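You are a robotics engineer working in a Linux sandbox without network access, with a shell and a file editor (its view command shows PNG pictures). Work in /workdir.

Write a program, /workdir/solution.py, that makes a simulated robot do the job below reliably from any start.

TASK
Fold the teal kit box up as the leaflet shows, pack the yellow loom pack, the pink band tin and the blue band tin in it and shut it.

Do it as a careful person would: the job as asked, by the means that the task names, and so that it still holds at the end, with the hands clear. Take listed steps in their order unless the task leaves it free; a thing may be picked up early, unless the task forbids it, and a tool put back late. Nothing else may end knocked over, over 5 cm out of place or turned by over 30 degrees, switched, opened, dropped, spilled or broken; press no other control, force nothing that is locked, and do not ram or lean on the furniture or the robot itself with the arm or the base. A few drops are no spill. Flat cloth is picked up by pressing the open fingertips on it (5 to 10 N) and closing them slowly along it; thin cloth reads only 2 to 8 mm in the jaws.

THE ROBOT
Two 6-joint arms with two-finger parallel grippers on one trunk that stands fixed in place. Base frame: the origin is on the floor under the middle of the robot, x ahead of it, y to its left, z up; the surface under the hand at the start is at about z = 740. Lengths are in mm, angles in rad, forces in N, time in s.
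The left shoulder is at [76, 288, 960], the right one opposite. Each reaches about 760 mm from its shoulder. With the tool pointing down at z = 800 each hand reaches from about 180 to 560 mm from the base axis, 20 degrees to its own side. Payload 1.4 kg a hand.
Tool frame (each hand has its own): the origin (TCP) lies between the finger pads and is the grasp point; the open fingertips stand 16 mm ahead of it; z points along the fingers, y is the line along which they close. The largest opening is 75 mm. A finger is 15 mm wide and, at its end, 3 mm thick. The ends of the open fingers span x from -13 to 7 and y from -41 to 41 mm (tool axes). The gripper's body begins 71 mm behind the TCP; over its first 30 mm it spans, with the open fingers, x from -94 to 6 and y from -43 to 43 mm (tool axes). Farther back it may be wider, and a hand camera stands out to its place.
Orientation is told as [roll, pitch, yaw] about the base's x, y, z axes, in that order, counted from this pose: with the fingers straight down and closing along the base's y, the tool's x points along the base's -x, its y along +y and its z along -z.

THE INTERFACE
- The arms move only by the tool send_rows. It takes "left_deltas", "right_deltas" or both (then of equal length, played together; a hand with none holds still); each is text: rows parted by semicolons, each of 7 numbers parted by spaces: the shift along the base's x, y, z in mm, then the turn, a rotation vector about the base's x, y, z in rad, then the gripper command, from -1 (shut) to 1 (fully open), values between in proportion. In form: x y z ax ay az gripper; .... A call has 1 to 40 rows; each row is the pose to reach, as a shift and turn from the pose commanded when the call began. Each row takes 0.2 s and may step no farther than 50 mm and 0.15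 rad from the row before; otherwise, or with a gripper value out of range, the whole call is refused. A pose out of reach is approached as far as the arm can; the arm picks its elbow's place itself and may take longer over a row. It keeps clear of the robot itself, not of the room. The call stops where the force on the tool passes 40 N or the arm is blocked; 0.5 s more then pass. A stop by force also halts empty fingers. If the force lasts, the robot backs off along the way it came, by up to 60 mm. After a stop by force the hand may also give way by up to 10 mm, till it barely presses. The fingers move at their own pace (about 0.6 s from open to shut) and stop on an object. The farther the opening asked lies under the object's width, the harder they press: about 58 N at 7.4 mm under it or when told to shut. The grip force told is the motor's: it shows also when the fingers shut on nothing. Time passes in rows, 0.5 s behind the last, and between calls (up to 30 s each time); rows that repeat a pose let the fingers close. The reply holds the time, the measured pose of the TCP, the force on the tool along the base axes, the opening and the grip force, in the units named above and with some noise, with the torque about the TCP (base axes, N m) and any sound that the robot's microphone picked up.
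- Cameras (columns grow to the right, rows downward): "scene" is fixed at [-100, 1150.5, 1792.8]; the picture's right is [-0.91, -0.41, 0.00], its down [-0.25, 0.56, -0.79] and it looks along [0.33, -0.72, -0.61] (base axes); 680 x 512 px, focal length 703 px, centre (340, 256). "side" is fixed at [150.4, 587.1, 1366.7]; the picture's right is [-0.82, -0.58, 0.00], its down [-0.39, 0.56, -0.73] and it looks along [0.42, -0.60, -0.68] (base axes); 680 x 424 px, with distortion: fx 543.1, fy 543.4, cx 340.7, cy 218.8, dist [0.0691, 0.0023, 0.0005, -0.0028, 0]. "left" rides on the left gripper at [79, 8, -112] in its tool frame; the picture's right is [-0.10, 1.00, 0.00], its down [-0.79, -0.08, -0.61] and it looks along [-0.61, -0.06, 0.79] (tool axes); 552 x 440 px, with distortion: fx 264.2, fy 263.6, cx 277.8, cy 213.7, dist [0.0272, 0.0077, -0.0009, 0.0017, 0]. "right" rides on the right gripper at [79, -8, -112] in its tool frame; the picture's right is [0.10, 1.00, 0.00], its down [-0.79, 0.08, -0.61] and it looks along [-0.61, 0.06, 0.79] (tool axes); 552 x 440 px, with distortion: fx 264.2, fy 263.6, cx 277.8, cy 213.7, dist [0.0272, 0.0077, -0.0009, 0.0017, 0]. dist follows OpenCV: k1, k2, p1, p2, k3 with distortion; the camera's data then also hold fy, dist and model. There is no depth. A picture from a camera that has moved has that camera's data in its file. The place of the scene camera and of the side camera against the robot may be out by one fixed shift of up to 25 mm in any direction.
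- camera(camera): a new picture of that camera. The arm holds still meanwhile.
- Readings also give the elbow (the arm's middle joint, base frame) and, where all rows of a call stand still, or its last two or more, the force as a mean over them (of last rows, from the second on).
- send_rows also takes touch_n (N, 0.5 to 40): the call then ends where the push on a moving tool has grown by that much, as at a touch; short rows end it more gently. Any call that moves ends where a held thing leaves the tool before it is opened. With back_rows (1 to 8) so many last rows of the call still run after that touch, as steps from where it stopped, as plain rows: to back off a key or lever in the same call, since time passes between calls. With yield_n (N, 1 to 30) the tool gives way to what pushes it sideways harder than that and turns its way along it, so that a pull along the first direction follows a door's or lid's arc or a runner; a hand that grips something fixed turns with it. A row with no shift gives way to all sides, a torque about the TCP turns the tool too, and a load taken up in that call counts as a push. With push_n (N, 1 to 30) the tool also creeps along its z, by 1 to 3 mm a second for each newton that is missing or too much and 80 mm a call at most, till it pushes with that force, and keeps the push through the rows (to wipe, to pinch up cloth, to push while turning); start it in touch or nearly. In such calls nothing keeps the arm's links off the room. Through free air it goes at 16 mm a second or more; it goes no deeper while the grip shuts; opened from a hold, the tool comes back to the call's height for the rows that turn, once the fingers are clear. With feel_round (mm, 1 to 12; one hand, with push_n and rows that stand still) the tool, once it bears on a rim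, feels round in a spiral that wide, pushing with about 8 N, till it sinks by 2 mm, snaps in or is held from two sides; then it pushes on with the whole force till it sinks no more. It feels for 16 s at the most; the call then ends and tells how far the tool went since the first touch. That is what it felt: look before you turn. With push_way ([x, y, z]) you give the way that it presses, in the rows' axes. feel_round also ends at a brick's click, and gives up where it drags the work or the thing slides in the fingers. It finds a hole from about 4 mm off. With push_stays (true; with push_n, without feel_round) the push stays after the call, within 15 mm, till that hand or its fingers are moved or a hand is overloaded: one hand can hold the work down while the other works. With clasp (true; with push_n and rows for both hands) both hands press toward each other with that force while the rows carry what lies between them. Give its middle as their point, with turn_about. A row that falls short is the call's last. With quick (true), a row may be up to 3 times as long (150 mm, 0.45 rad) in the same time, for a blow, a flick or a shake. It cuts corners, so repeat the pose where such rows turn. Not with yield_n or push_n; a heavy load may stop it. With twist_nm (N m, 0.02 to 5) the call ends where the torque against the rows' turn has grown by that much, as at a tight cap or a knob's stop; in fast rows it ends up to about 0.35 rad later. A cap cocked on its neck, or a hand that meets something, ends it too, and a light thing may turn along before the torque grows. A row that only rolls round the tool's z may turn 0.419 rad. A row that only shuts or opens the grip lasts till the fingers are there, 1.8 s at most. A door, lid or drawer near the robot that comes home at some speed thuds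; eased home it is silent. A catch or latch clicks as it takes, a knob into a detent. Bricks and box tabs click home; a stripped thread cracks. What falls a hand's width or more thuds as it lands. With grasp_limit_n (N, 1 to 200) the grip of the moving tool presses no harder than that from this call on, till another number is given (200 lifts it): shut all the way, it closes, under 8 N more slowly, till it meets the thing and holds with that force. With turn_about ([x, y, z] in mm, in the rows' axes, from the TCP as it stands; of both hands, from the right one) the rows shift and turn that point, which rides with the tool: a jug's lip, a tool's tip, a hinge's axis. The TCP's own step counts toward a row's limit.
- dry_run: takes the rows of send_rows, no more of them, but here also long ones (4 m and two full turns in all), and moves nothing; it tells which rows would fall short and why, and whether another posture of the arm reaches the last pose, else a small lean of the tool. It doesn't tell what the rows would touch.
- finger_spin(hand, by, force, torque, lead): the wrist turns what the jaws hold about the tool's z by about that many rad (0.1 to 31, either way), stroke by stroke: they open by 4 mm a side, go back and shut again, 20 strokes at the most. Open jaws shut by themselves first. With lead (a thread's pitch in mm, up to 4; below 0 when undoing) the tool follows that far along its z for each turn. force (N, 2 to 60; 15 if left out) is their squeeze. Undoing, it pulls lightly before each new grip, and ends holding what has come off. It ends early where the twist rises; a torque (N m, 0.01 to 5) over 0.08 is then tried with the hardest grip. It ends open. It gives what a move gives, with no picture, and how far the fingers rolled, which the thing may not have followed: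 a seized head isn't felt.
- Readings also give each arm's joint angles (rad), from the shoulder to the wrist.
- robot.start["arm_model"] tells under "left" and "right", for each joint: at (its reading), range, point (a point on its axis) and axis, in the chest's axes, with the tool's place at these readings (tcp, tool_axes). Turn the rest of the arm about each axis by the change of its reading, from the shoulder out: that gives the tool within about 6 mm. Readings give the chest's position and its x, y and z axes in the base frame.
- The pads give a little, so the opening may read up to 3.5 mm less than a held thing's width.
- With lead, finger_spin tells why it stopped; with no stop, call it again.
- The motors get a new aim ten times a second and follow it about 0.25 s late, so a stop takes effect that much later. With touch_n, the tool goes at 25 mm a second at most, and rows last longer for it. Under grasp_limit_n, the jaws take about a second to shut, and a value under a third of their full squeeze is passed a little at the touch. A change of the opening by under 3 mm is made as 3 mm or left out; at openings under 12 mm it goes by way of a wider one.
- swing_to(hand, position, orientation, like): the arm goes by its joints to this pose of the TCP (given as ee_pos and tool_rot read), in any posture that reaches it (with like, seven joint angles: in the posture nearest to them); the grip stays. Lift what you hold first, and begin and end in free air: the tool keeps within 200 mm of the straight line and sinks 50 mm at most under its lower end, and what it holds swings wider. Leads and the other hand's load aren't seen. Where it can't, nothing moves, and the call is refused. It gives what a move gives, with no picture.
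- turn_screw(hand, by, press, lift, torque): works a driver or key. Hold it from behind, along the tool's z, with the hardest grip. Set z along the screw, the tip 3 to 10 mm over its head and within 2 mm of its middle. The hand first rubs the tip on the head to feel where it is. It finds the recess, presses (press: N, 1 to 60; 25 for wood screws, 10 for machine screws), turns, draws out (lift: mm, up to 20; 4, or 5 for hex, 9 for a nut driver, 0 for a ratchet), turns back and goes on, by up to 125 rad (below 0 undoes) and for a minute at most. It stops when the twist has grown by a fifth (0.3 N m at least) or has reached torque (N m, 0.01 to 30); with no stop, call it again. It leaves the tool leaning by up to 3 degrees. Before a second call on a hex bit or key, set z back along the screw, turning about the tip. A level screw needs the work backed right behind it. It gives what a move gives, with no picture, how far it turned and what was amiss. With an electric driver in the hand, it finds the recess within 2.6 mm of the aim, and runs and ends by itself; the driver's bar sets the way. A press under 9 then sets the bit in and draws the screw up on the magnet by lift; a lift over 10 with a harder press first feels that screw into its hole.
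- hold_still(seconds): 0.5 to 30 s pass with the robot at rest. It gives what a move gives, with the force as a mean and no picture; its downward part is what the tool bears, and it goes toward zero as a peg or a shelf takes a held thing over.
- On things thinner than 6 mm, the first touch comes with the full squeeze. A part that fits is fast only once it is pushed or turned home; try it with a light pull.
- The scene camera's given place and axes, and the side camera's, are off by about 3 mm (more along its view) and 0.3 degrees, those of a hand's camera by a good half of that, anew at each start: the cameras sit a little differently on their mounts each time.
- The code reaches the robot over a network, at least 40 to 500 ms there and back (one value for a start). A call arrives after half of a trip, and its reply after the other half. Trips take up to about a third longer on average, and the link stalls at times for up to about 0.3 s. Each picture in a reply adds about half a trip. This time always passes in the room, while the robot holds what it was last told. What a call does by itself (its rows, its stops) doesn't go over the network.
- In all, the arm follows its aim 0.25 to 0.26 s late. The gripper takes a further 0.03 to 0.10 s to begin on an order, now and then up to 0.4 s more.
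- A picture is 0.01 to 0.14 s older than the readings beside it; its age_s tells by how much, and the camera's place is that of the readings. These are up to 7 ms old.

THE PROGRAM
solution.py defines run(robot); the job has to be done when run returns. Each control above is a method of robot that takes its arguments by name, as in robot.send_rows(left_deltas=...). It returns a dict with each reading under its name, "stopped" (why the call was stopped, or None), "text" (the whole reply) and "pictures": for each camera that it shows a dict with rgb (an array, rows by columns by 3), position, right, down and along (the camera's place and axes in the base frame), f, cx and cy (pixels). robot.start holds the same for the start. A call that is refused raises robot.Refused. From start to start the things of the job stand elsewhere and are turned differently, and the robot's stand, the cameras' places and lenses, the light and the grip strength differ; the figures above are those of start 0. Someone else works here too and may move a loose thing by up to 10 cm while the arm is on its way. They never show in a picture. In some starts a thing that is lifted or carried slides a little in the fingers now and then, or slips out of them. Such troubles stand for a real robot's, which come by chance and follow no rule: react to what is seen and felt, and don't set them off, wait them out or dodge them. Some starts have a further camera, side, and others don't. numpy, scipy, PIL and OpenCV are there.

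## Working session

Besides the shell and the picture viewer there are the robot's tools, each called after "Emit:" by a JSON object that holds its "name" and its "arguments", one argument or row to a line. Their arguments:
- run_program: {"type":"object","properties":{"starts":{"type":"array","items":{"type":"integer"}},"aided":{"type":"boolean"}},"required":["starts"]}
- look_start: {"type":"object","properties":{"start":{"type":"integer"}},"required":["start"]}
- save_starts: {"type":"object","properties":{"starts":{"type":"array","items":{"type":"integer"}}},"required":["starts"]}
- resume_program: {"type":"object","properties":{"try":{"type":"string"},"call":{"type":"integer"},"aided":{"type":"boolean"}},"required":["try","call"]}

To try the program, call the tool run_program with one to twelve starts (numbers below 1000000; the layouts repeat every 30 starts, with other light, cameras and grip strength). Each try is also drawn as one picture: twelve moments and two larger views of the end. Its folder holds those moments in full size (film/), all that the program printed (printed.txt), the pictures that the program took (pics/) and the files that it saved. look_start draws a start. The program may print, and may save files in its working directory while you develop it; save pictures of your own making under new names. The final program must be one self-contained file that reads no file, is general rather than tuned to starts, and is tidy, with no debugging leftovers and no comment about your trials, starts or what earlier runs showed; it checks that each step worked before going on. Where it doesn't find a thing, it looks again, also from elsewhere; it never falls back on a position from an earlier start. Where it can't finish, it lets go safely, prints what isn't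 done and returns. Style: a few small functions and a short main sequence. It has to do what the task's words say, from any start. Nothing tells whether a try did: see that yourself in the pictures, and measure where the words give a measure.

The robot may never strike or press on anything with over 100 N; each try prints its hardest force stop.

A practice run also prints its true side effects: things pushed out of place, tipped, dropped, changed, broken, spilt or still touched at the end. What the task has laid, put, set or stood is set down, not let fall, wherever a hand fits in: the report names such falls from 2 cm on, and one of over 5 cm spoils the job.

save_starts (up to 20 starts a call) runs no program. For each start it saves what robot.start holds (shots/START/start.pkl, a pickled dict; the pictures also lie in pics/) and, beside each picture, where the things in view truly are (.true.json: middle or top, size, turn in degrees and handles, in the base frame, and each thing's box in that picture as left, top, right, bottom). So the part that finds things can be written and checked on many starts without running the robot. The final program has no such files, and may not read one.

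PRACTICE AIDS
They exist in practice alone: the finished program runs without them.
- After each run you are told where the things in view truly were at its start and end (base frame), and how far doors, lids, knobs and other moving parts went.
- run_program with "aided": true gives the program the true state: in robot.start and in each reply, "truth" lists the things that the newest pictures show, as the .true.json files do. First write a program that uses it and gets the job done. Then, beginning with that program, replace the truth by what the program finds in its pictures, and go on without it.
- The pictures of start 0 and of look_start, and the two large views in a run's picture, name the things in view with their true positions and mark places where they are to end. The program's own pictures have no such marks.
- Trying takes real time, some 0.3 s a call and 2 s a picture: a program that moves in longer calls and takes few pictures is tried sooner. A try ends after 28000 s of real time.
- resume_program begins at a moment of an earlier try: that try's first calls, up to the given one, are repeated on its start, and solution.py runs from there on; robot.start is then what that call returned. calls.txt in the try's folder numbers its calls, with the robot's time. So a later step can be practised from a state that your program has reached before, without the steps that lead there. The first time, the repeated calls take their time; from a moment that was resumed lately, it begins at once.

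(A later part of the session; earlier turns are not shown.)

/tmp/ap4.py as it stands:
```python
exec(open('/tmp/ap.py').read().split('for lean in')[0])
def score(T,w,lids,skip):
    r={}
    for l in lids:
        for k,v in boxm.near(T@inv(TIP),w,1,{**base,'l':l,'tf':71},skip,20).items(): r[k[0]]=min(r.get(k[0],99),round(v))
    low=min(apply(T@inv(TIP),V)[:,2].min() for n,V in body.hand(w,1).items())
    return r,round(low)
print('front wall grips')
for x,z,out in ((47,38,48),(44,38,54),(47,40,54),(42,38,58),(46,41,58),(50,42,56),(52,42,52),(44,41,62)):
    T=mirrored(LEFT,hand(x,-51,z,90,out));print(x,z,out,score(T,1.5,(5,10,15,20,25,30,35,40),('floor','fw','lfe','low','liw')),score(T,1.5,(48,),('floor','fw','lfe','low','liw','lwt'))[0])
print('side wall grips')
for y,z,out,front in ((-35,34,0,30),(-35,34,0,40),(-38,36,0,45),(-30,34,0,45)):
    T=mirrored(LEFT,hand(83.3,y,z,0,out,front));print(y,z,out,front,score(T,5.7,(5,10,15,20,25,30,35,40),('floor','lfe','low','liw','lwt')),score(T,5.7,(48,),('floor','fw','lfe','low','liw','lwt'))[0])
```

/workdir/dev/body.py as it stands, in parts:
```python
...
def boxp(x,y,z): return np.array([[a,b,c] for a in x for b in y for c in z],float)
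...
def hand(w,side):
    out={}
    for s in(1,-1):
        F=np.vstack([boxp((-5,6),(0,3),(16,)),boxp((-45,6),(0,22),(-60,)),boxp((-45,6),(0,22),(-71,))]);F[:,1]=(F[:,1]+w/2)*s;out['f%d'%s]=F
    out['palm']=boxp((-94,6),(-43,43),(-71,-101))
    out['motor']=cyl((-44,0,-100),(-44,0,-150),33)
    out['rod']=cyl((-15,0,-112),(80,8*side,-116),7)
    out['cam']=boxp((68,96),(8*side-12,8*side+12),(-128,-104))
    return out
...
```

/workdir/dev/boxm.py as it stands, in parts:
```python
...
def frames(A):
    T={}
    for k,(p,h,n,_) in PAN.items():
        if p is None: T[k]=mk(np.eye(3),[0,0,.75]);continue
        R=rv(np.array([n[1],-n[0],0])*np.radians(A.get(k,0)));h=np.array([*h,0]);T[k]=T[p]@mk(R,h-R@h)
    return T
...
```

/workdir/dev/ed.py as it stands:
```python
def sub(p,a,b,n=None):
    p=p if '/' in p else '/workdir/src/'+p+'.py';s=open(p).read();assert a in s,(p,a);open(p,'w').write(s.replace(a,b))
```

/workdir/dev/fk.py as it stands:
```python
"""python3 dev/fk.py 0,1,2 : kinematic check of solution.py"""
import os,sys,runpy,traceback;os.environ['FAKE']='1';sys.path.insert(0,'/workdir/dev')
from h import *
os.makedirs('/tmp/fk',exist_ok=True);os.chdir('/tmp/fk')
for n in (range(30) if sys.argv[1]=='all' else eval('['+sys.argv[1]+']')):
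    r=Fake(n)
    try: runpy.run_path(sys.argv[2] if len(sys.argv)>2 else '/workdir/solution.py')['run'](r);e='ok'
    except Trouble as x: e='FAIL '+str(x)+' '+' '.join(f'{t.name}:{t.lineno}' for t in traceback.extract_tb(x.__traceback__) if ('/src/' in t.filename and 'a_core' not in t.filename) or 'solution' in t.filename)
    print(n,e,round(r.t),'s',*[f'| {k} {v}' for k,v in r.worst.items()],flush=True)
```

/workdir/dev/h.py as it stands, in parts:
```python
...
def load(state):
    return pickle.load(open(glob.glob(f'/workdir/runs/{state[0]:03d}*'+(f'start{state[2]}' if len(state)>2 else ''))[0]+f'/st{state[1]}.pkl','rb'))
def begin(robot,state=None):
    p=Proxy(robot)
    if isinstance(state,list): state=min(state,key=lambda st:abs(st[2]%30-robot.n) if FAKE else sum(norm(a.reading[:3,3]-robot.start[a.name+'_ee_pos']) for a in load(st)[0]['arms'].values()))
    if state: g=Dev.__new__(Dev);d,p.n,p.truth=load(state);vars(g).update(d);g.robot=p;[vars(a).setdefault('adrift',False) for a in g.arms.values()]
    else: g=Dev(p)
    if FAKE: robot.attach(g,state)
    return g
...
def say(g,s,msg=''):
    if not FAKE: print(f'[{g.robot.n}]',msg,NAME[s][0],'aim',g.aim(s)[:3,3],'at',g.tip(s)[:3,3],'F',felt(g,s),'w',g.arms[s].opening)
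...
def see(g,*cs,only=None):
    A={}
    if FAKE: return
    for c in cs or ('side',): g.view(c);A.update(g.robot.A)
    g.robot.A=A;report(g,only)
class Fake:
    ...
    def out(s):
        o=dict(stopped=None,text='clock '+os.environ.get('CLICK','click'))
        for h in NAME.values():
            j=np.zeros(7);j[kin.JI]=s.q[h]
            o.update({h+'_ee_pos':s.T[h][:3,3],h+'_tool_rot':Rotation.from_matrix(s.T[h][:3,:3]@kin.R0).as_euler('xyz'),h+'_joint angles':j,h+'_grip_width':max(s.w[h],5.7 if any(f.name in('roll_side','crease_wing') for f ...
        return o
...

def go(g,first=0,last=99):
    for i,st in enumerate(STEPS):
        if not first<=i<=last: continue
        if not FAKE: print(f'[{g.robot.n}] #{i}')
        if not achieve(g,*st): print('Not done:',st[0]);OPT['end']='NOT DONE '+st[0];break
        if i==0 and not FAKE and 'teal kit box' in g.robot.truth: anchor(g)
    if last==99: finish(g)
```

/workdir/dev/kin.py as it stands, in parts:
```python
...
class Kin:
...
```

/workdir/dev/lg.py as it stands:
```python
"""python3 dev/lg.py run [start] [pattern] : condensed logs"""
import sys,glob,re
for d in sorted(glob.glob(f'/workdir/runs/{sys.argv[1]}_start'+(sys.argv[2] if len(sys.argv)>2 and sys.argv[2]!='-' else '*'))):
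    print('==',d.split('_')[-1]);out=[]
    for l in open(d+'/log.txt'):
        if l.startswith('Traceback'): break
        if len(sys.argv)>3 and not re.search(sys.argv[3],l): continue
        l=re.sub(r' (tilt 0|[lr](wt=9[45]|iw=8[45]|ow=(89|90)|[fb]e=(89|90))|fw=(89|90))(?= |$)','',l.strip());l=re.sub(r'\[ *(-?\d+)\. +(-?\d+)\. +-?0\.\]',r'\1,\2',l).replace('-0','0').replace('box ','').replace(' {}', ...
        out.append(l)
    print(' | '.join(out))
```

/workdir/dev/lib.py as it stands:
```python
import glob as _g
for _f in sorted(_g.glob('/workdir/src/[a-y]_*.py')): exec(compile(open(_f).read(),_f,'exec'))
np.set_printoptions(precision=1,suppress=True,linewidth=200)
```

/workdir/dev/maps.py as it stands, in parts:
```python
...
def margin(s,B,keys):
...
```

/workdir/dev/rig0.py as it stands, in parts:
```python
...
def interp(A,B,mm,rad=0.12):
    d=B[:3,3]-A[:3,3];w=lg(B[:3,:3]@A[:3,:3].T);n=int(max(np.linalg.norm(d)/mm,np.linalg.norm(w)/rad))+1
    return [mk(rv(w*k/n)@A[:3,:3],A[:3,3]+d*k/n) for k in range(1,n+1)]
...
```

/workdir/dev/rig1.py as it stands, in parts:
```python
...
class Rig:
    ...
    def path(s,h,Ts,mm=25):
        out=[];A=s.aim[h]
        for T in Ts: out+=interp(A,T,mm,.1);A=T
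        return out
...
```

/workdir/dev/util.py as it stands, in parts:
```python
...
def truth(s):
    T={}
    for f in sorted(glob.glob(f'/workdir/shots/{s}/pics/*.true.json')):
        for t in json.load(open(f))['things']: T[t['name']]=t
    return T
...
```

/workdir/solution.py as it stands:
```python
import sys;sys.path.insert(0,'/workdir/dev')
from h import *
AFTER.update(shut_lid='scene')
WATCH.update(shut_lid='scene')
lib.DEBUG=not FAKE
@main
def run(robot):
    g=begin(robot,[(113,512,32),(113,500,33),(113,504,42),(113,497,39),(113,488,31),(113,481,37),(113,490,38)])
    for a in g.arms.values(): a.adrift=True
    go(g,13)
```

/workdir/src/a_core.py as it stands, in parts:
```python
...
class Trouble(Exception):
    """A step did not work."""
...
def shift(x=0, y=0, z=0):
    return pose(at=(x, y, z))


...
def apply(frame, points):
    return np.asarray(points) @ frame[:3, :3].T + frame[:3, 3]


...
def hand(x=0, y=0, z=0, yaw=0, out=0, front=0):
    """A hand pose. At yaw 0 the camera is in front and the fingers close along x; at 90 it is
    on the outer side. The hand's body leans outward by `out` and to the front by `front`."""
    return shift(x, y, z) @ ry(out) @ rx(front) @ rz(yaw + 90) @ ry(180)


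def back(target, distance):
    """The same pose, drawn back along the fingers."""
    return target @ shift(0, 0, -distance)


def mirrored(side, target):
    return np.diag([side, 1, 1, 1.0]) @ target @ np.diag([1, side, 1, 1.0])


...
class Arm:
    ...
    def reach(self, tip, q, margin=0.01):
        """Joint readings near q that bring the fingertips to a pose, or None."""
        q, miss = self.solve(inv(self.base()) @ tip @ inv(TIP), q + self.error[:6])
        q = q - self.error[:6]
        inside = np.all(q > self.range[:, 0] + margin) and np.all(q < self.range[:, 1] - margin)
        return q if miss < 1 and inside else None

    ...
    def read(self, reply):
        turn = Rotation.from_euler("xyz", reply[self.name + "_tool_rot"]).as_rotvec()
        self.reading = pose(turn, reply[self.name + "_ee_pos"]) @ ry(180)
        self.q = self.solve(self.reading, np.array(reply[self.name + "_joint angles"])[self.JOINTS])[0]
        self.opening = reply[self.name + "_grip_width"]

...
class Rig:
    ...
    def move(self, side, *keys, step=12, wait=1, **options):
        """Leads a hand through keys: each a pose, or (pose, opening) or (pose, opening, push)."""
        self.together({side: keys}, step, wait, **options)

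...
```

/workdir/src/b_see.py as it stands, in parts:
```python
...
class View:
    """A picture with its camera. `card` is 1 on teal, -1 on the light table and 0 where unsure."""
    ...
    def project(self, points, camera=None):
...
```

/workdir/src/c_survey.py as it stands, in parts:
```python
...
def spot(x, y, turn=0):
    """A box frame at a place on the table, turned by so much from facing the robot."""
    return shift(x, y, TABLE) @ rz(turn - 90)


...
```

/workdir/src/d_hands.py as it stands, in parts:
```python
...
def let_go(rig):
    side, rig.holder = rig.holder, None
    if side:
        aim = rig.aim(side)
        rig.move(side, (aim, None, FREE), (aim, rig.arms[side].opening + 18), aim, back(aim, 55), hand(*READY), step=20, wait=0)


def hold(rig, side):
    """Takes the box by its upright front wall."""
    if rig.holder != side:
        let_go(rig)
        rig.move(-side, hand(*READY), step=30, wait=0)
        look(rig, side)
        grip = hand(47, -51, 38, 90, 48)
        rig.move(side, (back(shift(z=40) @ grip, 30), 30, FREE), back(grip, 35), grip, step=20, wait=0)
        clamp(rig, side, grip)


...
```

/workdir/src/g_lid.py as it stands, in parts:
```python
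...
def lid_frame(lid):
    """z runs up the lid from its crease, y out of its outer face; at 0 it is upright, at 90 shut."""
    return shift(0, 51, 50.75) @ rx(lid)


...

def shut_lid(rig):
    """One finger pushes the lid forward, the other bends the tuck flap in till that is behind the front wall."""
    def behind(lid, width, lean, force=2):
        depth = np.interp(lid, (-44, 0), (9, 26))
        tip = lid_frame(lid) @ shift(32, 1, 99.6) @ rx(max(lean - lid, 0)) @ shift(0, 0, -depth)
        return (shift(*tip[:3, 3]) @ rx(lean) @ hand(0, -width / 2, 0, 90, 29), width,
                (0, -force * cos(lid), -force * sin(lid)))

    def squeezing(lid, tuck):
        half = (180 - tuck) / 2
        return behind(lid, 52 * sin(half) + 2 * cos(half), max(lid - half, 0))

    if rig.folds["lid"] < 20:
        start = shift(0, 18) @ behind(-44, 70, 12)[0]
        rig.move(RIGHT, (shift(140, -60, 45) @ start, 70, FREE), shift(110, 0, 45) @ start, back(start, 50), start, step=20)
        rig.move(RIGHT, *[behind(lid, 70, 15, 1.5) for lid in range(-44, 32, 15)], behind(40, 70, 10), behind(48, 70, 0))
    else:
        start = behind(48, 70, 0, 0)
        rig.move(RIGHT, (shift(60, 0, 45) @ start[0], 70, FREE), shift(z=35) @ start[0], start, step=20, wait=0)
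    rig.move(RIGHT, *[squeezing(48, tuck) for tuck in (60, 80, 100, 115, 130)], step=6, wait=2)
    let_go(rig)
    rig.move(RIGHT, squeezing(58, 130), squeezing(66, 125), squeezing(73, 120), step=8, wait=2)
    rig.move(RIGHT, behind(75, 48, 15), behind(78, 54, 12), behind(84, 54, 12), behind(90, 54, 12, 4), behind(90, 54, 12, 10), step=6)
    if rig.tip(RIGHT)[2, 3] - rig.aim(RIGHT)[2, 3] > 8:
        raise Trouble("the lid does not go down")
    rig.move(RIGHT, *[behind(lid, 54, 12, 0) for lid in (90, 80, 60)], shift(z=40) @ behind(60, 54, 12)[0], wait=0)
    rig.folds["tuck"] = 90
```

```bash
cd /workdir; cat > /tmp/e.py <<'E'
import sys;sys.path.insert(0,'/workdir/dev')
from ed import sub
p='/workdir/src/g_lid.py';s=open(p).read()
s=s[:s.index('def shut_lid')]+'''def shut_lid(rig):
    """One finger pushes the lid forward, the other bends the tuck flap in till that is behind the front wall."""
    rest = np.clip(rig.folds["lid"] + 6, -44, 52)

    def behind(lid, width, lean, more=0):
        tip = lid_frame(lid) @ shift(32, 1, 99.6) @ rx(max(lean - lid, 0)) @ shift(0, 0, -np.interp(lid, (-44, 0), (9, 26)))
        force = np.interp(lid - rest, (0, 25, 100), (0, 1, 2)) + more
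        return (shift(*tip[:3, 3]) @ rx(lean) @ hand(0, -width / 2, 0, 90, 29), width,
                (0, -force * cos(lid), -force * sin(lid)))

    def pushing(lid):
        return behind(lid, 70, np.interp(lid, (30, 54), (13, 0)))

    def squeezing(lid, tuck):
        half = (180 - tuck) / 2
        return behind(lid, 52 * sin(half) + 2 * cos(half), max(lid - half, 0))

    start = shift(0, np.interp(rest, (-44, 52), (18, 6))) @ pushing(rest)[0]
    rig.move(RIGHT, (shift(110, 0, 45) @ start, 70, FREE), back(start, 50), start, step=20)
    rig.move(RIGHT, *map(pushing, np.linspace(rest, max(rest, 36), 7)))
    let_go(rig)
    rig.move(RIGHT, pushing(54), *[squeezing(54, tuck) for tuck in (60, 80, 100, 115, 130)], step=6, wait=2)
    rig.move(RIGHT, squeezing(66, 125), squeezing(73, 120), step=8, wait=2)
    rig.move(RIGHT, behind(75, 48, 15), behind(78, 54, 12), behind(84, 54, 12), behind(90, 54, 12, 2), behind(90, 54, 12, 8), step=6)
    if rig.tip(RIGHT)[2, 3] - rig.aim(RIGHT)[2, 3] > 8:
        raise Trouble("the lid does not go down")
    rig.move(RIGHT, *[(behind(lid, 54, 12)[0], None, FREE) for lid in (90, 80, 60)], shift(z=40) @ behind(60, 54, 12)[0], wait=0)
    rig.folds["tuck"] = 90
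'''
open(p,'w').write(s)
sub('d_hands','''def hold(rig, side):
    """Takes the box by its upright front wall."""''','''def hold(rig, side, grip=hand(47, -51, 38, 90, 48)):
    """Takes the box by its upright front wall."""''')
sub('d_hands','''        grip = hand(47, -51, 38, 90, 48)
''','')
sub('y_main','''    if rig.folds["lid"] < 20:
        hold(rig, LEFT)
''','''    if rig.folds["lid"] < 20:
        # The holding hand lies low, so that the tuck flap's corner passes it.
        hold(rig, LEFT, hand(48, -51, 41, 90, 59))
''')
E
python3 /tmp/e.py; cat >> /tmp/ap4.py <<'E'
T=mirrored(LEFT,hand(48,-51,41,90,59));print(score(T,1.5,(5,10,15,20,25,30,35),('floor','fw','lfe','low','liw')))
E
python3 /tmp/ap4.py | tail -1; python3 dev/fk.py 32,33,42,39,31,37,38
```

```text
({'tf': 10, 'llw': 6, 'lwt': 2, 'l': 11}, 21)
32 ok 60 s | shut_lid:77r beam29
33 ok 60 s | shut_lid:77r beam33
42 ok 60 s
39 ok 60 s
31 ok 60 s
37 ok 60 s
38 ok 60 s | shut_lid:77r beam32
```

Emit:
{"name": "resume_program", "arguments": {
  "try": "113_start33",
  "call": 500,
  "aided": true
}}

```text
start 33: the program ran to its end; ended at 1092 s after 225 calls; force stops 0; side effects: none; picture: runs/120_start33/film.png
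truly, at the start (base frame, mm): teal kit box middle [405.0, -4.0, 741.0], turned -71.0 degrees; yellow loom pack middle [502.0, -392.0, 758.0], turned -152.0 degrees; teal kit box inside top [409.0, -3.0, 742.0], turned -71.0 degrees; pink band tin middle [431.0, -260.0, 757.0], turned -152.0 degrees; blue band tin middle [466.0, -326.0, 757.0], turned -152.0 degrees; teal kit box front wall middle [333.0, -28.0, 741.0], turned to 0.0 degrees (shut 90.0, open 0.0); teal kit box left front ear middle [300.0, 72.0, 741.0], turned to -0.0 degrees (shut 90.0, open 0.0); teal kit box left outer wall middle [369.0, 101.0, 741.0], turned to -0.0 degrees (shut 90.0, open 0.0); teal kit box left wall top middle [360.0, 127.0, 741.0], turned to -0.0 degrees (shut 90.0, open 0.0); teal kit box right front ear middle [368.0, -127.0, 741.0], turned to -0.0 degrees (shut 90.0, open 0.0); teal kit box left inner wall middle [352.0, 152.0, 741.0], turned to -0.0 degrees (shut 90.0, open 0.0); teal kit box left back ear middle [441.0, 120.0, 741.0], turned to 0.0 degrees (shut 90.0, open 0.0); teal kit box right outer wall middle [440.0, -109.0, 741.0], turned to -0.0 degrees (shut 90.0, open 0.0); teal kit box back wall middle [477.0, 21.0, 741.0], turned to -0.0 degrees (shut 90.0, open 0.0); teal kit box right wall top middle [449.0, -135.0, 741.0], turned to -0.0 degrees (shut 90.0, open 0.0); teal kit box right inner wall middle [458.0, -160.0, 741.0], turned to -0.0 degrees (shut 90.0, open 0.0)
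truly, at the end (base frame, mm): teal kit box middle [344.0, 110.0, 741.0], turned -89.0 degrees; yellow loom pack middle [349.0, 126.0, 752.0], turned 175.0 degrees; teal kit box inside top [348.0, 110.0, 742.0], turned -89.0 degrees; pink band tin middle [353.0, 167.0, 751.0], turned -27.0 degrees; blue band tin middle [374.0, 68.0, 752.0], turned -13.0 degrees; teal kit box left lid wing middle [363.0, 187.0, 836.0], turned to 92.1 degrees (shut 90.0, open 0.0); teal kit box left wall top middle [343.0, 194.0, 791.0], turned to 95.5 degrees (shut 90.0, open 0.0); teal kit box right lid wing middle [365.0, 28.0, 836.0], turned to 76.3 degrees (shut 90.0, open 0.0); teal kit box left outer wall middle [343.0, 196.0, 766.0], turned to 89.5 degrees (shut 90.0, open 0.0); teal kit box left inner wall middle [343.0, 191.0, 766.0], turned to 83.7 degrees (shut 90.0, open 0.0); teal kit box left back ear middle [372.0, 194.0, 765.0], turned to 89.4 degrees (shut 90.0, open 0.0); teal kit box right wall top middle [345.0, 26.0, 791.0], turned to 97.1 degrees (shut 90.0, open 0.0); teal kit box right outer wall middle [345.0, 24.0, 766.0], turned to 89.5 degrees (shut 90.0, open 0.0); teal kit box tuck flap middle [347.0, 110.0, 880.0], turned to 91.7 degrees (shut 90.0, open 0.0); teal kit box right inner wall middle [345.0, 29.0, 766.0], turned to 82.0 degrees (shut 90.0, open 0.0); teal kit box lid middle [382.0, 110.0, 839.0], turned to 16.9 degrees (shut 90.0, open 0.0)
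truly, parts that move: teal kit box front wall turns from 90 (shut) to 0 (open) degrees: 0 at the start, 0 to 90.4 on the way, 89.8 at the end; teal kit box left front ear turns from 90 (shut) to 0 (open) degrees: -0 at the start, -0 to 89.4 on the way, 89.4 at the end; teal kit box left outer wall turns from 90 (shut) to 0 (open) degrees: -0 at the start, -0 to 89.5 on the way, 89.5 at the end; teal kit box left wall top turns from 90 (shut) to 0 (open) degrees: -0 at the start, -0 to 95.5 on the way, 95.5 at the end; teal kit box right front ear turns from 90 (shut) to 0 (open) degrees: -0 at the start, -0 to 89.4 on the way, 89.4 at the end; teal kit box left inner wall turns from 90 (shut) to 0 (open) degrees: -0 at the start, -0 to 84 on the way, 83.7 at the end; teal kit box left back ear turns from 90 (shut) to 0 (open) degrees: 0 at the start, 0 to 89.4 on the way, 89.4 at the end; teal kit box right outer wall turns from 90 (shut) to 0 (open) degrees: -0 at the start, -0 to 89.5 on the way, 89.5 at the end
NOT DONE shut the lid
Trying to shut the lid: the lid does not go down
at close:89 shut_lid:80
Trying to shut the lid: the lid does not go down
at close:89 shut_lid:80
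Trying to shut the lid: the lid does not go down
at close:89 shut_lid:80
Trying to shut the lid: the lid does not go down
at close:89 shut_lid:80
```

```bash
cd /workdir; d=$(ls -d runs/* | tail -1); echo $d; python3 dev/lg.py $(basename $d | cut -d_ -f1) | cut -c1-2000
```

```text
runs/120_start33
== start33
[500] #13 | agreeing 379 [506] -1,0 -1 llw=92 rlw=96 | agreeing 192 [518] 0,0 0 bw=89 llw=92 rlw=96 | [520] > shut_lid | [522] shut_lid:73 r aim [ 32.  106.8 105.1] at [ 32.3 107.2 105.8] F [0.3  0.1 0.2] w 70.1 | [523] 0,0 0 bw=89 l=-44 llw=92 rlw=96 tf=72 | [525] shut_lid:74 r aim [ 32.  -25.9 105. ] at [ 29.4 -16.5 112.8] F [0.6 -1.9 -2.4] w 70.3 | [526] 0,0 0 l=21 llw=92 rlw=96 tf=72 | [530] shut_lid:76 r aim [ 32.  -18.4  89.1] at [ 34.  -29.5  81.2] F [0.   0.8 -1.4] w 41.6 | [531] [-14. -54.  13.] -1 tilt 14 bw=90 l=38 llw=92 rlw=97 tf=90 | [533] shut_lid:77 r aim [ 32.  -29.2  63.8] at [ 32.6 -29.3  69. ] F [-2.5  3.1 -5.7] w 41.5 | [534] [-15. -46.  13.] -1 tilt 14 bw=89 l=56 llw=92 rlw=97 tf=90 | [536] shut_lid:78 r aim [ 32.  -49.   46.1] at [ 29.2 -31.8  56.3] F [ 0.5  -1.6 -11.2] w 54.9 | [537] [-22. -51.  19.] -4 tilt 22 bw=90 l=48 llw=92 rlw=96 tf=75 | Trying to shut the lid: the lid does not go down | at close:89 shut_lid:80 | agreeing 299 {l: 13} [552] -1,-1 0 bw=89 l=18 llw=92 rlw=96 tf=73 | agreeing 395 [565] -1,0 0 l=18 llw=92 rlw=96 tf=73 | agreeing 234 [576] 0,-3 0 bw=90 l=17 llw=92 rlw=96 tf=73 | [578] > shut_lid | [580] shut_lid:73 r aim [ 32.    3.3 112.6] at [ 31.8   3.3 113.9] F [0.1 0.1 0.6] w 69.9 | [581] 0,-3 0 l=17 llw=92 rlw=96 tf=73 | [583] shut_lid:74 r aim [ 32.  -25.9 105. ] at [ 31.9 -21.3 106.7] F [ 0.1 -1.6 0.4] w 69.9 | [584] 0,-3 0 l=28 llw=92 rlw=96 tf=73 | [588] shut_lid:76 r aim [ 32.  -18.4  89.1] at [ 36.2 -27.9  78.2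] F [ 0.7 0.2  1. ] w 22.9 | [589] -8,-58 3 bw=90 l=22 llw=92 rlw=80 tf=151 | [591] shut_lid:77 r aim [ 32.  -29.2  63.8] at [ 27.4 -24.2  75.3] F [-1.   0.9 -3.5] w 26.4 | [592] -14,-61 4 bw=91 l=31 llw=92 riw=81 rlw=79 rwt=98 tf=156 | [594] shut_lid:78 r aim [ 32.  -49.   46.1] at [ 27.3 -31.2  63.4] F [ -2.5  0.2 -14.3] w 54.5 | [595] [-13. -57.  12.] 4 tilt 14 bw=90 l=32 llw=92 riw=82 rlw=79 rwt=97 tf=90 | Trying to shut the lid: the lid does not go down | at close:89 shut_lid:80 | agreeing 283 {l: 14} [
```

```bash
cd /workdir; cat > /tmp/e.py <<'E'
p='/workdir/src/g_lid.py';s=open(p).read()
s=s[:s.index('def shut_lid')]+'''def shut_lid(rig):
    """One finger pushes the lid forward, the other bends the tuck flap in till that is behind the front wall."""
    rest = np.clip(rig.folds["lid"] + 6, -44, 52)

    def behind(lid, width, lean, more=0):
        """The rear finger is on the lid. A box that is not held would slide unless the push is straight down."""
        tip = lid_frame(lid) @ shift(32, 1, 99.6) @ rx(max(lean - lid, 0)) @ shift(0, 0, -np.interp(lid, (-44, 0), (9, 26)))
        force, way = np.interp(lid - rest, (0, 40, 90), (0, 2, 3)) + more, lid if rig.holder else 90
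        return (shift(*tip[:3, 3]) @ rx(lean) @ hand(0, -width / 2, 0, 90, 29), width,
                (0, -force * cos(way), -force * sin(way)))

    def pushing(lid):
        return behind(lid, 70, np.interp(lid, (15, 44, 52), (13, -10, 0)))

    def squeezing(lid, tuck):
        half = (180 - tuck) / 2
        return behind(lid, 56 * sin(half), lid - half)

    start = shift(0, np.interp(rest, (-44, 52), (18, 6))) @ pushing(rest)[0]
    rig.move(RIGHT, (shift(110, 0, 45) @ start, 70, FREE), back(start, 50), start, step=20)
    if rig.holder:
        rig.move(RIGHT, *map(pushing, np.linspace(rest, 44, 7)))
        for tuck in (70, 85, 100, 115, 130, 150, 180):
            rig.move(RIGHT, squeezing(44, tuck), step=6, wait=2)
        if not 2.5 < rig.arms[RIGHT].opening < 9:
            raise Trouble("the tuck flap is not pinched against the lid")
        let_go(rig)
    else:
        rig.move(RIGHT, pushing(54), squeezing(54, 85), squeezing(54, 100), step=6, wait=0)
    rig.move(RIGHT, squeezing(54, 125), step=6, wait=2)
    rig.move(RIGHT, squeezing(66, 120), squeezing(73, 118), step=6, wait=2)
    rig.move(RIGHT, behind(75, 48, 15), behind(78, 54, 12), behind(84, 54, 12), behind(90, 54, 12, 2), behind(90, 54, 12, 8), step=6)
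    if rig.tip(RIGHT)[2, 3] - rig.aim(RIGHT)[2, 3] > 8:
        raise Trouble("the lid does not go down")
    rig.move(RIGHT, *[(behind(lid, 54, 12)[0], None, FREE) for lid in (90, 80, 60)], shift(z=40) @ behind(60, 54, 12)[0], wait=0)
    rig.folds["tuck"] = 90
'''
open(p,'w').write(s)
p='/workdir/dev/h.py';s=open(p).read()
s=s.replace("f.name in('roll_side','crease_wing')","f.name in('roll_side','crease_wing','shut_lid')")
s=s.replace("""def go(g,first=0,last=99):
""","""def once(g,i):
    \"\"\"one attempt only\"\"\"
    st=STEPS[i];getattr(lib,st[1].__name__)(g,*st[2])
def go(g,first=0,last=99):
""")
open(p,'w').write(s)
E
python3 /tmp/e.py; sed -i 's/go(g,13)/once(g,13)/' solution.py; python3 dev/fk.py 32,33,42,39,31,37,38
```

```text
32 ok 61 s | shut_lid:85r beam31
33 ok 62 s
42 ok 62 s
39 ok 61 s
31 ok 62 s
37 ok 62 s
38 ok 62 s
```

Emit:
{"name": "resume_program", "arguments": {
  "try": "113_start33",
  "call": 500,
  "aided": true
}}

```text
start 33: the program ran to its end; ended at 829 s after 47 calls; force stops 0; side effects: kit box front is still touched; kit box lid is still touched; kit box flap is still touched; kit box left roll is still touched; picture: runs/121_start33/film.png
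truly, at the start (base frame, mm): teal kit box middle [405.0, -4.0, 741.0], turned -71.0 degrees; yellow loom pack middle [502.0, -392.0, 758.0], turned -152.0 degrees; teal kit box inside top [409.0, -3.0, 742.0], turned -71.0 degrees; pink band tin middle [431.0, -260.0, 757.0], turned -152.0 degrees; blue band tin middle [466.0, -326.0, 757.0], turned -152.0 degrees; teal kit box front wall middle [333.0, -28.0, 741.0], turned to 0.0 degrees (shut 90.0, open 0.0); teal kit box left front ear middle [300.0, 72.0, 741.0], turned to -0.0 degrees (shut 90.0, open 0.0); teal kit box left outer wall middle [369.0, 101.0, 741.0], turned to -0.0 degrees (shut 90.0, open 0.0); teal kit box left wall top middle [360.0, 127.0, 741.0], turned to -0.0 degrees (shut 90.0, open 0.0); teal kit box right front ear middle [368.0, -127.0, 741.0], turned to -0.0 degrees (shut 90.0, open 0.0); teal kit box left inner wall middle [352.0, 152.0, 741.0], turned to -0.0 degrees (shut 90.0, open 0.0); teal kit box left back ear middle [441.0, 120.0, 741.0], turned to 0.0 degrees (shut 90.0, open 0.0); teal kit box right outer wall middle [440.0, -109.0, 741.0], turned to -0.0 degrees (shut 90.0, open 0.0); teal kit box back wall middle [477.0, 21.0, 741.0], turned to -0.0 degrees (shut 90.0, open 0.0); teal kit box right wall top middle [449.0, -135.0, 741.0], turned to -0.0 degrees (shut 90.0, open 0.0); teal kit box right inner wall middle [458.0, -160.0, 741.0], turned to -0.0 degrees (shut 90.0, open 0.0)
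truly, at the end (base frame, mm): teal kit box middle [402.0, 59.0, 741.0], turned -91.0 degrees; yellow loom pack middle [398.0, 57.0, 752.0], turned 179.0 degrees; teal kit box inside top [406.0, 59.0, 742.0], turned -91.0 degrees; pink band tin middle [404.0, 99.0, 751.0], turned -32.0 degrees; blue band tin middle [403.0, 9.0, 751.0], turned -16.0 degrees; teal kit box left front ear middle [374.0, 143.0, 764.0], turned to 89.4 degrees (shut 90.0, open 0.0); teal kit box tuck flap middle [382.0, 59.0, 854.0], turned to 111.7 degrees (shut 90.0, open 0.0); teal kit box right lid wing middle [405.0, -17.0, 823.0], turned to 95.6 degrees (shut 90.0, open 0.0); teal kit box left wall top middle [403.0, 143.0, 791.0], turned to 96.1 degrees (shut 90.0, open 0.0); teal kit box lid middle [423.0, 58.0, 832.0], turned to 33.5 degrees (shut 90.0, open 0.0); teal kit box left inner wall middle [403.0, 140.0, 766.0], turned to 83.0 degrees (shut 90.0, open 0.0); teal kit box left outer wall middle [403.0, 145.0, 766.0], turned to 89.5 degrees (shut 90.0, open 0.0); teal kit box left lid wing middle [408.0, 135.0, 823.0], turned to 92.1 degrees (shut 90.0, open 0.0); teal kit box front wall middle [351.0, 60.0, 766.0], turned to 90.1 degrees (shut 90.0, open 0.0); teal kit box right wall top middle [400.0, -25.0, 791.0], turned to 94.4 degrees (shut 90.0, open 0.0); teal kit box right inner wall middle [400.0, -22.0, 766.0], turned to 84.8 degrees (shut 90.0, open 0.0)
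truly, parts that move: teal kit box front wall turns from 90 (shut) to 0 (open) degrees: 0 at the start, 0 to 90.3 on the way, 90.1 at the end; teal kit box left front ear turns from 90 (shut) to 0 (open) degrees: -0 at the start, -0 to 89.4 on the way, 89.4 at the end; teal kit box left outer wall turns from 90 (shut) to 0 (open) degrees: -0 at the start, -0 to 89.5 on the way, 89.5 at the end; teal kit box left wall top turns from 90 (shut) to 0 (open) degrees: -0 at the start, -0 to 96.1 on the way, 96.1 at the end; teal kit box right front ear turns from 90 (shut) to 0 (open) degrees: -0 at the start, -0 to 89.4 on the way, 89.4 at the end; teal kit box left inner wall turns from 90 (shut) to 0 (open) degrees: -0 at the start, -0 to 84 on the way, 83 at the end; teal kit box left back ear turns from 90 (shut) to 0 (open) degrees: 0 at the start, 0 to 0 on the way, 0 at the end; teal kit box right outer wall turns from 90 (shut) to 0 (open) degrees: -0 at the start, -0 to 89.5 on the way, 89.5 at the end
Trouble the tuck flap is not pinched against the lid run:10 close:89 shut_lid:80
```

```bash
cd /workdir; cat > dev/last.sh <<'E'
d=$(ls -d runs/* | tail -1); echo $d; python3 dev/lg.py $(basename $d | cut -d_ -f1) | sed -E 's/ +/ /g; s/shut_lid://g; s/\. / /g' | cut -c1-${1:-2400}
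E
sh dev/last.sh
```

```text
runs/121_start33
== start33
agreeing 379 [506] -1,0 -1 llw=92 rlw=96 | agreeing 192 [518] 0,-1 -1 bw=89 llw=92 lwt=96 rlw=96 | [520] > shut_lid | [522] 74 r aim [ 32 106.8 105.1] at [ 32.3 107.1 106.2] F [0.1 0.3 0.4] w 70.1 | [523] 0,-1 -1 bw=89 l=-44 llw=92 lwt=96 rlw=96 tf=72 | [525] 76 r aim [ 32 -33.9 110.5] at [ 29.7 -16.5 120.8] F [-1.2 -3.8 -4.6] w 70.2 | [526] 0,-1 -1 l=21 llw=92 lwt=96 rlw=96 tf=72 | [528] 78 r aim [ 32 -21.9 108.8] at [ 30.7 9.9 121.9] F [-1.7 -5.9 -4.6] w 47.5 | [529] 1,-4 -2 l=3 liw=83 llw=92 lwt=96 rlw=96 tf=98 | [531] 78 r aim [ 32 -20 105.6] at [ 30.6 11.3 119 ] F [-1.3 -5.6 -3.9] w 43.6 | [532] 1,-4 -3 l=3 liw=83 llw=92 lwt=96 rlw=96 tf=105 | [534] 78 r aim [ 32 -17.4 103.1] at [ 30.3 8.8 116.2] F [0.9 -5 -3.5] w 42.9 | [535] 1,-4 -3 l=6 liw=83 llw=92 lwt=96 rlw=96 tf=108 | [537] 78 r aim [ 32 -14.1 101.4] at [ 30.2 3.7 113.2] F [0.6 -4 -3.5] w 42.9 | [538] 1,-4 -3 l=12 liw=83 llw=92 lwt=96 rlw=96 tf=108 | [540] 78 r aim [ 32 -10.6 100.5] at [ 30.3 0.9 109.7] F [0.4 -2.8 -3.5] w 42.8 | [541] 1,-4 -3 l=17 liw=83 llw=92 lwt=96 rlw=96 tf=108 | [543] 78 r aim [ 32 -5.7 100.9] at [ 30.7 -6.2 104.4] F [0.5 0.9 -3.8] w 42.8 | [544] 1,-4 -2 l=24 liw=83 llw=92 lwt=96 rlw=96 tf=109 | [546] 78 r aim [ 32 0.6 104.4] at [ 31.2 -10.6 96.3] F [0.7 1.7 -3.2] w 42.6 | [547] 0,-3 -2 l=34 liw=83 llw=92 lwt=96 rlw=96 tf=112
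```

```bash
cd /workdir; cp solution.py dev/close_drv.py; cat > solution.py <<'E'
import sys;sys.path.insert(0,'/workdir/dev')
from h import *
@main
def run(robot):
    g=begin(robot,(121,525,33))
    for a in g.arms.values(): a.adrift=False
    say(g,LEFT);say(g,RIGHT)
    see(g,LEFT,RIGHT)
E
echo
```

```text
(no output)
```

Emit:
{"name": "resume_program", "arguments": {
  "try": "121_start33",
  "call": 525,
  "aided": true
}}

```text
start 33: the program ran to its end; ended at 812 s after 2 calls; force stops 0; side effects: kit box front is still touched; kit box lid is still touched; kit box flap is still touched; kit box left roll is still touched; picture: runs/122_start33/film.png
truly, at the start (base frame, mm): teal kit box middle [405.0, -4.0, 741.0], turned -71.0 degrees; yellow loom pack middle [502.0, -392.0, 758.0], turned -152.0 degrees; teal kit box inside top [409.0, -3.0, 742.0], turned -71.0 degrees; pink band tin middle [431.0, -260.0, 757.0], turned -152.0 degrees; blue band tin middle [466.0, -326.0, 757.0], turned -152.0 degrees; teal kit box front wall middle [333.0, -28.0, 741.0], turned to 0.0 degrees (shut 90.0, open 0.0); teal kit box left front ear middle [300.0, 72.0, 741.0], turned to -0.0 degrees (shut 90.0, open 0.0); teal kit box left outer wall middle [369.0, 101.0, 741.0], turned to -0.0 degrees (shut 90.0, open 0.0); teal kit box left wall top middle [360.0, 127.0, 741.0], turned to -0.0 degrees (shut 90.0, open 0.0); teal kit box right front ear middle [368.0, -127.0, 741.0], turned to -0.0 degrees (shut 90.0, open 0.0); teal kit box left inner wall middle [352.0, 152.0, 741.0], turned to -0.0 degrees (shut 90.0, open 0.0); teal kit box left back ear middle [441.0, 120.0, 741.0], turned to 0.0 degrees (shut 90.0, open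 0.0); teal kit box right outer wall middle [440.0, -109.0, 741.0], turned to -0.0 degrees (shut 90.0, open 0.0); teal kit box back wall middle [477.0, 21.0, 741.0], turned to -0.0 degrees (shut 90.0, open 0.0); teal kit box right wall top middle [449.0, -135.0, 741.0], turned to -0.0 degrees (shut 90.0, open 0.0); teal kit box right inner wall middle [458.0, -160.0, 741.0], turned to -0.0 degrees (shut 90.0, open 0.0)
truly, at the end (base frame, mm): teal kit box middle [404.0, 59.0, 741.0], turned -90.0 degrees; yellow loom pack middle [400.0, 57.0, 752.0], turned 179.0 degrees; pink band tin middle [406.0, 100.0, 751.0], turned -31.0 degrees; blue band tin middle [405.0, 9.0, 751.0], turned -16.0 degrees; teal kit box left front ear middle [376.0, 143.0, 764.0], turned to 89.4 degrees (shut 90.0, open 0.0); teal kit box tuck flap middle [395.0, 59.0, 882.0], turned to 72.4 degrees (shut 90.0, open 0.0); teal kit box left wall top middle [405.0, 143.0, 791.0], turned to 95.5 degrees (shut 90.0, open 0.0); teal kit box left inner wall middle [405.0, 140.0, 766.0], turned to 83.6 degrees (shut 90.0, open 0.0); teal kit box right lid wing middle [417.0, -17.0, 832.0], turned to 95.6 degrees (shut 90.0, open 0.0); teal kit box left outer wall middle [405.0, 145.0, 766.0], turned to 89.5 degrees (shut 90.0, open 0.0); teal kit box lid middle [436.0, 59.0, 837.0], turned to 20.6 degrees (shut 90.0, open 0.0); teal kit box front wall middle [353.0, 60.0, 766.0], turned to 90.2 degrees (shut 90.0, open 0.0); teal kit box left lid wing middle [419.0, 136.0, 832.0], turned to 92.1 degrees (shut 90.0, open 0.0); teal kit box right wall top middle [404.0, -25.0, 791.0], turned to 94.4 degrees (shut 90.0, open 0.0); teal kit box right inner wall middle [404.0, -22.0, 766.0], turned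 to 84.8 degrees (shut 90.0, open 0.0); teal kit box right outer wall middle [404.0, -27.0, 766.0], turned to 89.5 degrees (shut 90.0, open 0.0)
truly, parts that move: teal kit box front wall turns from 90 (shut) to 0 (open) degrees: 0 at the start, 0 to 90.2 on the way, 90.2 at the end; teal kit box left front ear turns from 90 (shut) to 0 (open) degrees: -0 at the start, -0 to 89.4 on the way, 89.4 at the end; teal kit box left outer wall turns from 90 (shut) to 0 (open) degrees: -0 at the start, -0 to 89.5 on the way, 89.5 at the end; teal kit box left wall top turns from 90 (shut) to 0 (open) degrees: -0 at the start, -0 to 95.5 on the way, 95.5 at the end; teal kit box right front ear turns from 90 (shut) to 0 (open) degrees: -0 at the start, -0 to 89.4 on the way, 89.4 at the end; teal kit box left inner wall turns from 90 (shut) to 0 (open) degrees: -0 at the start, -0 to 84 on the way, 83.6 at the end; teal kit box left back ear turns from 90 (shut) to 0 (open) degrees: 0 at the start, 0 to 0 on the way, 0 at the end; teal kit box right outer wall turns from 90 (shut) to 0 (open) degrees: -0 at the start, -0 to 89.5 on the way, 89.5 at the end
finished
```

```bash
cd /workdir; sh dev/last.sh; ls runs/122*/pics | tail -6; python3 - <<'E'
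import cv2,glob,numpy as np
f=sorted(glob.glob('/workdir/runs/122*/pics/*.png'),key=lambda f:int(f.split('/')[-1].split('_')[0]))[-2:]
cv2.imwrite('/workdir/pics/a.png',np.hstack([cv2.resize((255*(cv2.imread(x)[::-1,::-1]/255.)**.6).astype('uint8'),None,fx=1.4,fy=1.4) for x in f]))
E
```

```text
runs/122_start33
== start33
[525] l aim [ 48.9 -50.9 41 ] at [ 51.2 -52.4 37.7] F [ 0.2 0 -14.4] w 1.3 | [525] r aim [ 32 -33.9 110.5] at [ 29.7 -16.5 120.8] F [-1.2 -3.8 -4.6] w 70.2 | [527] 0,-1 -1 l=21 llw=92 lwt=96 rlw=96 tf=72
580_left.json
580_left.png
581_right.json
581_right.png
```

View /workdir/pics/a.png

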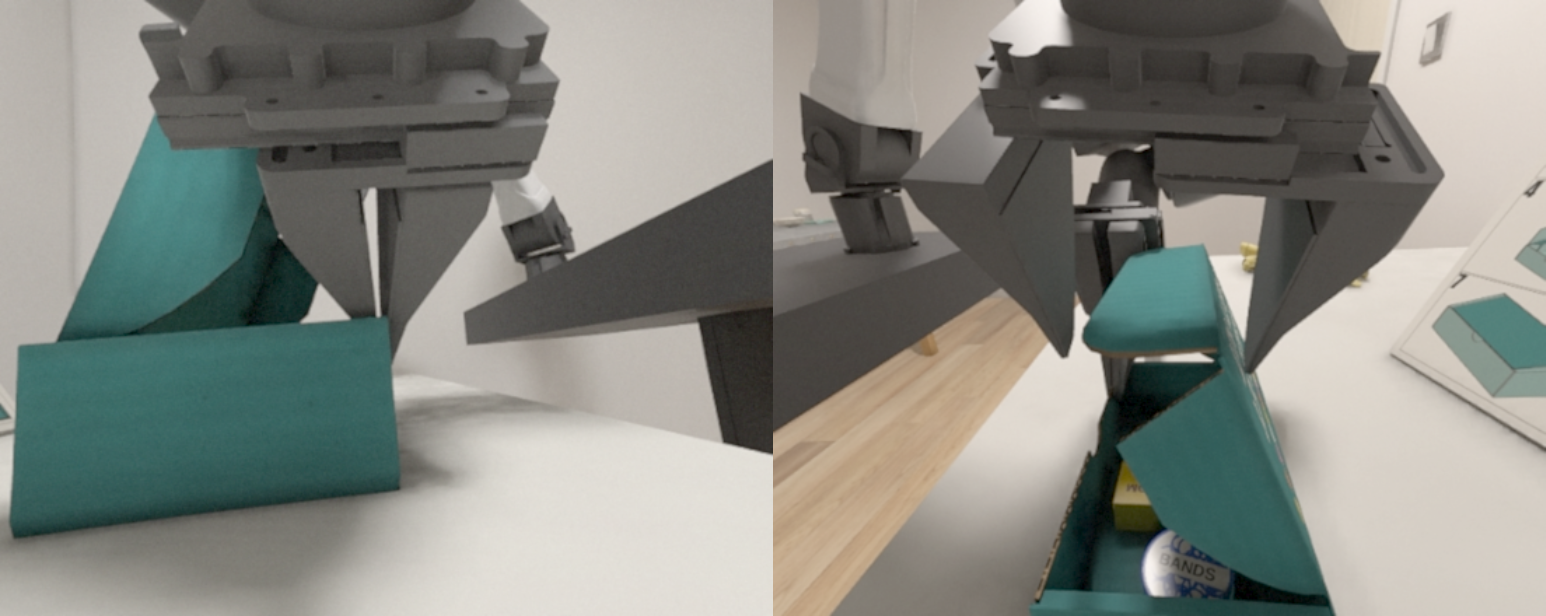

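```bash
cd /workdir; cat > /tmp/ov.py <<'E'
import sys,os;sys.path.insert(0,'/workdir/dev')
from h import *
d=load((122,527,33))[0];pose_,box,folds,_,pics,_=pickle.load(open(glob.glob('runs/122*')[0]+'/v527.pkl','rb'))
p=pics['right'];v=View(p);v.pose=pose_;a=d['arms'][LEFT];T=a.tcp(a.q)
k=5;im=cv2.resize((255*(p['rgb']/255.)**.45).astype('uint8'),None,fx=k,fy=k,interpolation=cv2.INTER_CUBIC);raw=im.copy()
for n,V in body.hand(1.3,1).items():
    if n in('rod','cam'): continue
    uv=np.float32((v.project(apply(T,V))+.5)*k);cv2.polylines(im,[cv2.convexHull(uv).astype(int)],True,(255,255,0),1)
for x in(-5,-25,-45,-65,-85):
    uv=(v.project(apply(T,[(x,0,-60)]))[0]+.5)*k;cv2.circle(im,tuple(uv.astype(int)),3,(255,0,0),-1)
c=[x[::-1,::-1][90*k:300*k,190*k:330*k] for x in(raw,im)]
cv2.imwrite('pics/a.png',cv2.resize(np.hstack(c)[:,:,::-1],None,fx=.8,fy=.8,interpolation=cv2.INTER_AREA))
Tb=inv(box)@T
F=boxm.frames(dict(bw=90,l=20.6,tf=72.4,llw=92))
for q in((-72,200.6),(-72,228),(-65.6,241.5),(-52,245.8),(-30,245.8)): print(q,apply(inv(Tb)@F['tf'],(*q,0)))
for q in((-118.5,182),(-77.2,196.5)): print(q,apply(inv(Tb)@F['llw'],(*q,0)))
E
python3 /tmp/ov.py
```

```text
(-72, 200.6) [-79.7  67.3 -58.3]
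(-72, 228) [-78.4  40.  -57.2]
(-65.6, 241.5) [-81.1  26.5 -51.3]
(-52, 245.8) [-88.   22.3 -39.6]
(-30, 245.8) [-99.6  22.5 -20.9]
(-118.5, 182) [-50.4  35.5 -44.4]
(-77.2, 196.5) [-73.7  68.8 -60.7]
```

View /workdir/pics/a.png

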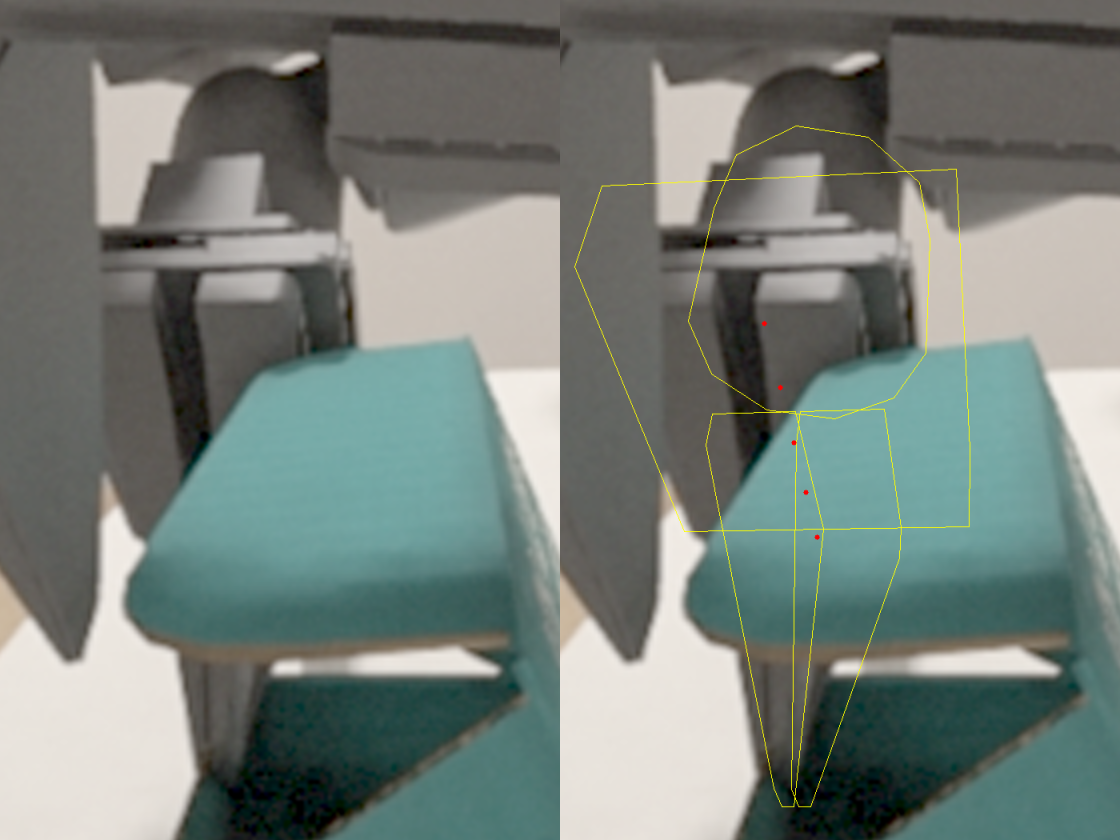

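```bash
cd /workdir; python3 - <<'E'
p='dev/body.py';s=open(p).read()
s=s.replace("    out['palm']=","    out['base']=boxp((-90,6),(-w/2-26,w/2+26),(-51,-71)) if w<10 else boxp((-90,6),(w/2,w/2+26),(-51,-71))\n    if w>=10: out['base2']=boxp((-90,6),(-w/2,-w/2-26),(-51,-71))\n    out['palm']=")
open(p,'w').write(s)
E
cat > /tmp/re.py <<'E'
import sys,os;sys.path.insert(0,'/workdir/dev')
from h import *
for st in ((113,500,33),(113,512,32),(113,481,37)):
  d=load(st)[0];a=d['arms'][RIGHT];K=kin.Kin(util.start(st[2]%30)['arm_model']['right'])
  for X,Y in ((398,60),(398,120),(375,90)):
    box=spot(X,Y);q0=a.reach(box@hand(32,20,130,90,29,15),a.reach(box@hand(*READY),a.q));s=f'{st[2]} {X} {Y}: '
    for out in (29,38,46):
      q=q0;s+=f' | out{out}'
      for lean in (0,-10,-20,-30,-40):
        T=box@shift(32,15,140)@rx(lean)@hand(0,0,0,90,out);q1=a.reach(T,q,-1)
        if q1 is None: s+=' x';continue
        q=q1;m=K.margin(q);s+=f' {np.degrees(m.min()):.0f}j{m.argmin()}'
    print(s)
E
python3 /tmp/re.py
```

```text
Traceback (most recent call last):
  File "/tmp/re.py", line 2, in <module>
    from h import *
  File "/workdir/dev/h.py", line 2, in <module>
    import pickle,glob,os,sys,atexit,traceback
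  File "/tmp/re.py", line 4, in <module>
    d=load(st)[0];a=d['arms'][RIGHT];K=kin.Kin(util.start(st[2]%30)['arm_model']['right'])
NameError: name 'load' is not defined
```

```bash
cd /workdir; mv /tmp/re.py /tmp/rch.py; rm -rf /tmp/__pycache__; python3 /tmp/rch.py; python3 - <<'E'
import sys;sys.path.insert(0,'/workdir/dev')
from h import *
for n in (33,32,37,42): print([ (k,np.round(t['centre']),t.get('size')) for k,t in util.truth(n%30).items() if 'leaf' in k])
E
```

```text
33 398 60:  | out29 42j3 27j3 9j3 x x | out38 53j3 40j3 25j3 5j3 x | out46 52j4 46j4 37j3 22j3 1j3
33 398 120:  | out29 38j3 20j3 x x x | out38 52j3 38j3 21j3 x x | out46 55j4 48j4 39j3 23j3 x
33 375 90:  | out29 44j3 30j3 14j3 x x | out38 56j3 44j3 30j3 14j3 x | out46 54j4 48j4 42j4 31j3 14j3
32 398 60:  | out29 45j3 31j3 14j3 x x | out38 56j4 43j3 28j3 10j3 x | out46 49j4 43j4 38j4 26j3 6j3
32 398 120:  | out29 41j3 25j3 x x x | out38 55j3 42j3 26j3 x x | out46 52j4 46j4 39j4 28j3 x
32 375 90:  | out29 47j3 34j3 19j3 x x | out38 58j4 47j3 34j3 18j3 x | out46 51j4 45j4 39j4 33j4 19j3
37 398 60:  | out29 42j3 27j3 9j3 x x | out38 53j3 40j3 25j3 4j3 x | out46 50j4 45j4 37j3 22j3 -0j3
37 398 120:  | out29 38j3 20j3 x x x | out38 52j3 38j3 21j3 x x | out46 54j4 47j4 39j3 23j3 x
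37 375 90:  | out29 44j3 31j3 14j3 x x | out38 57j3 44j3 30j3 14j3 x | out46 53j4 47j4 41j4 31j3 14j3
[]
[]
[]
[]
```

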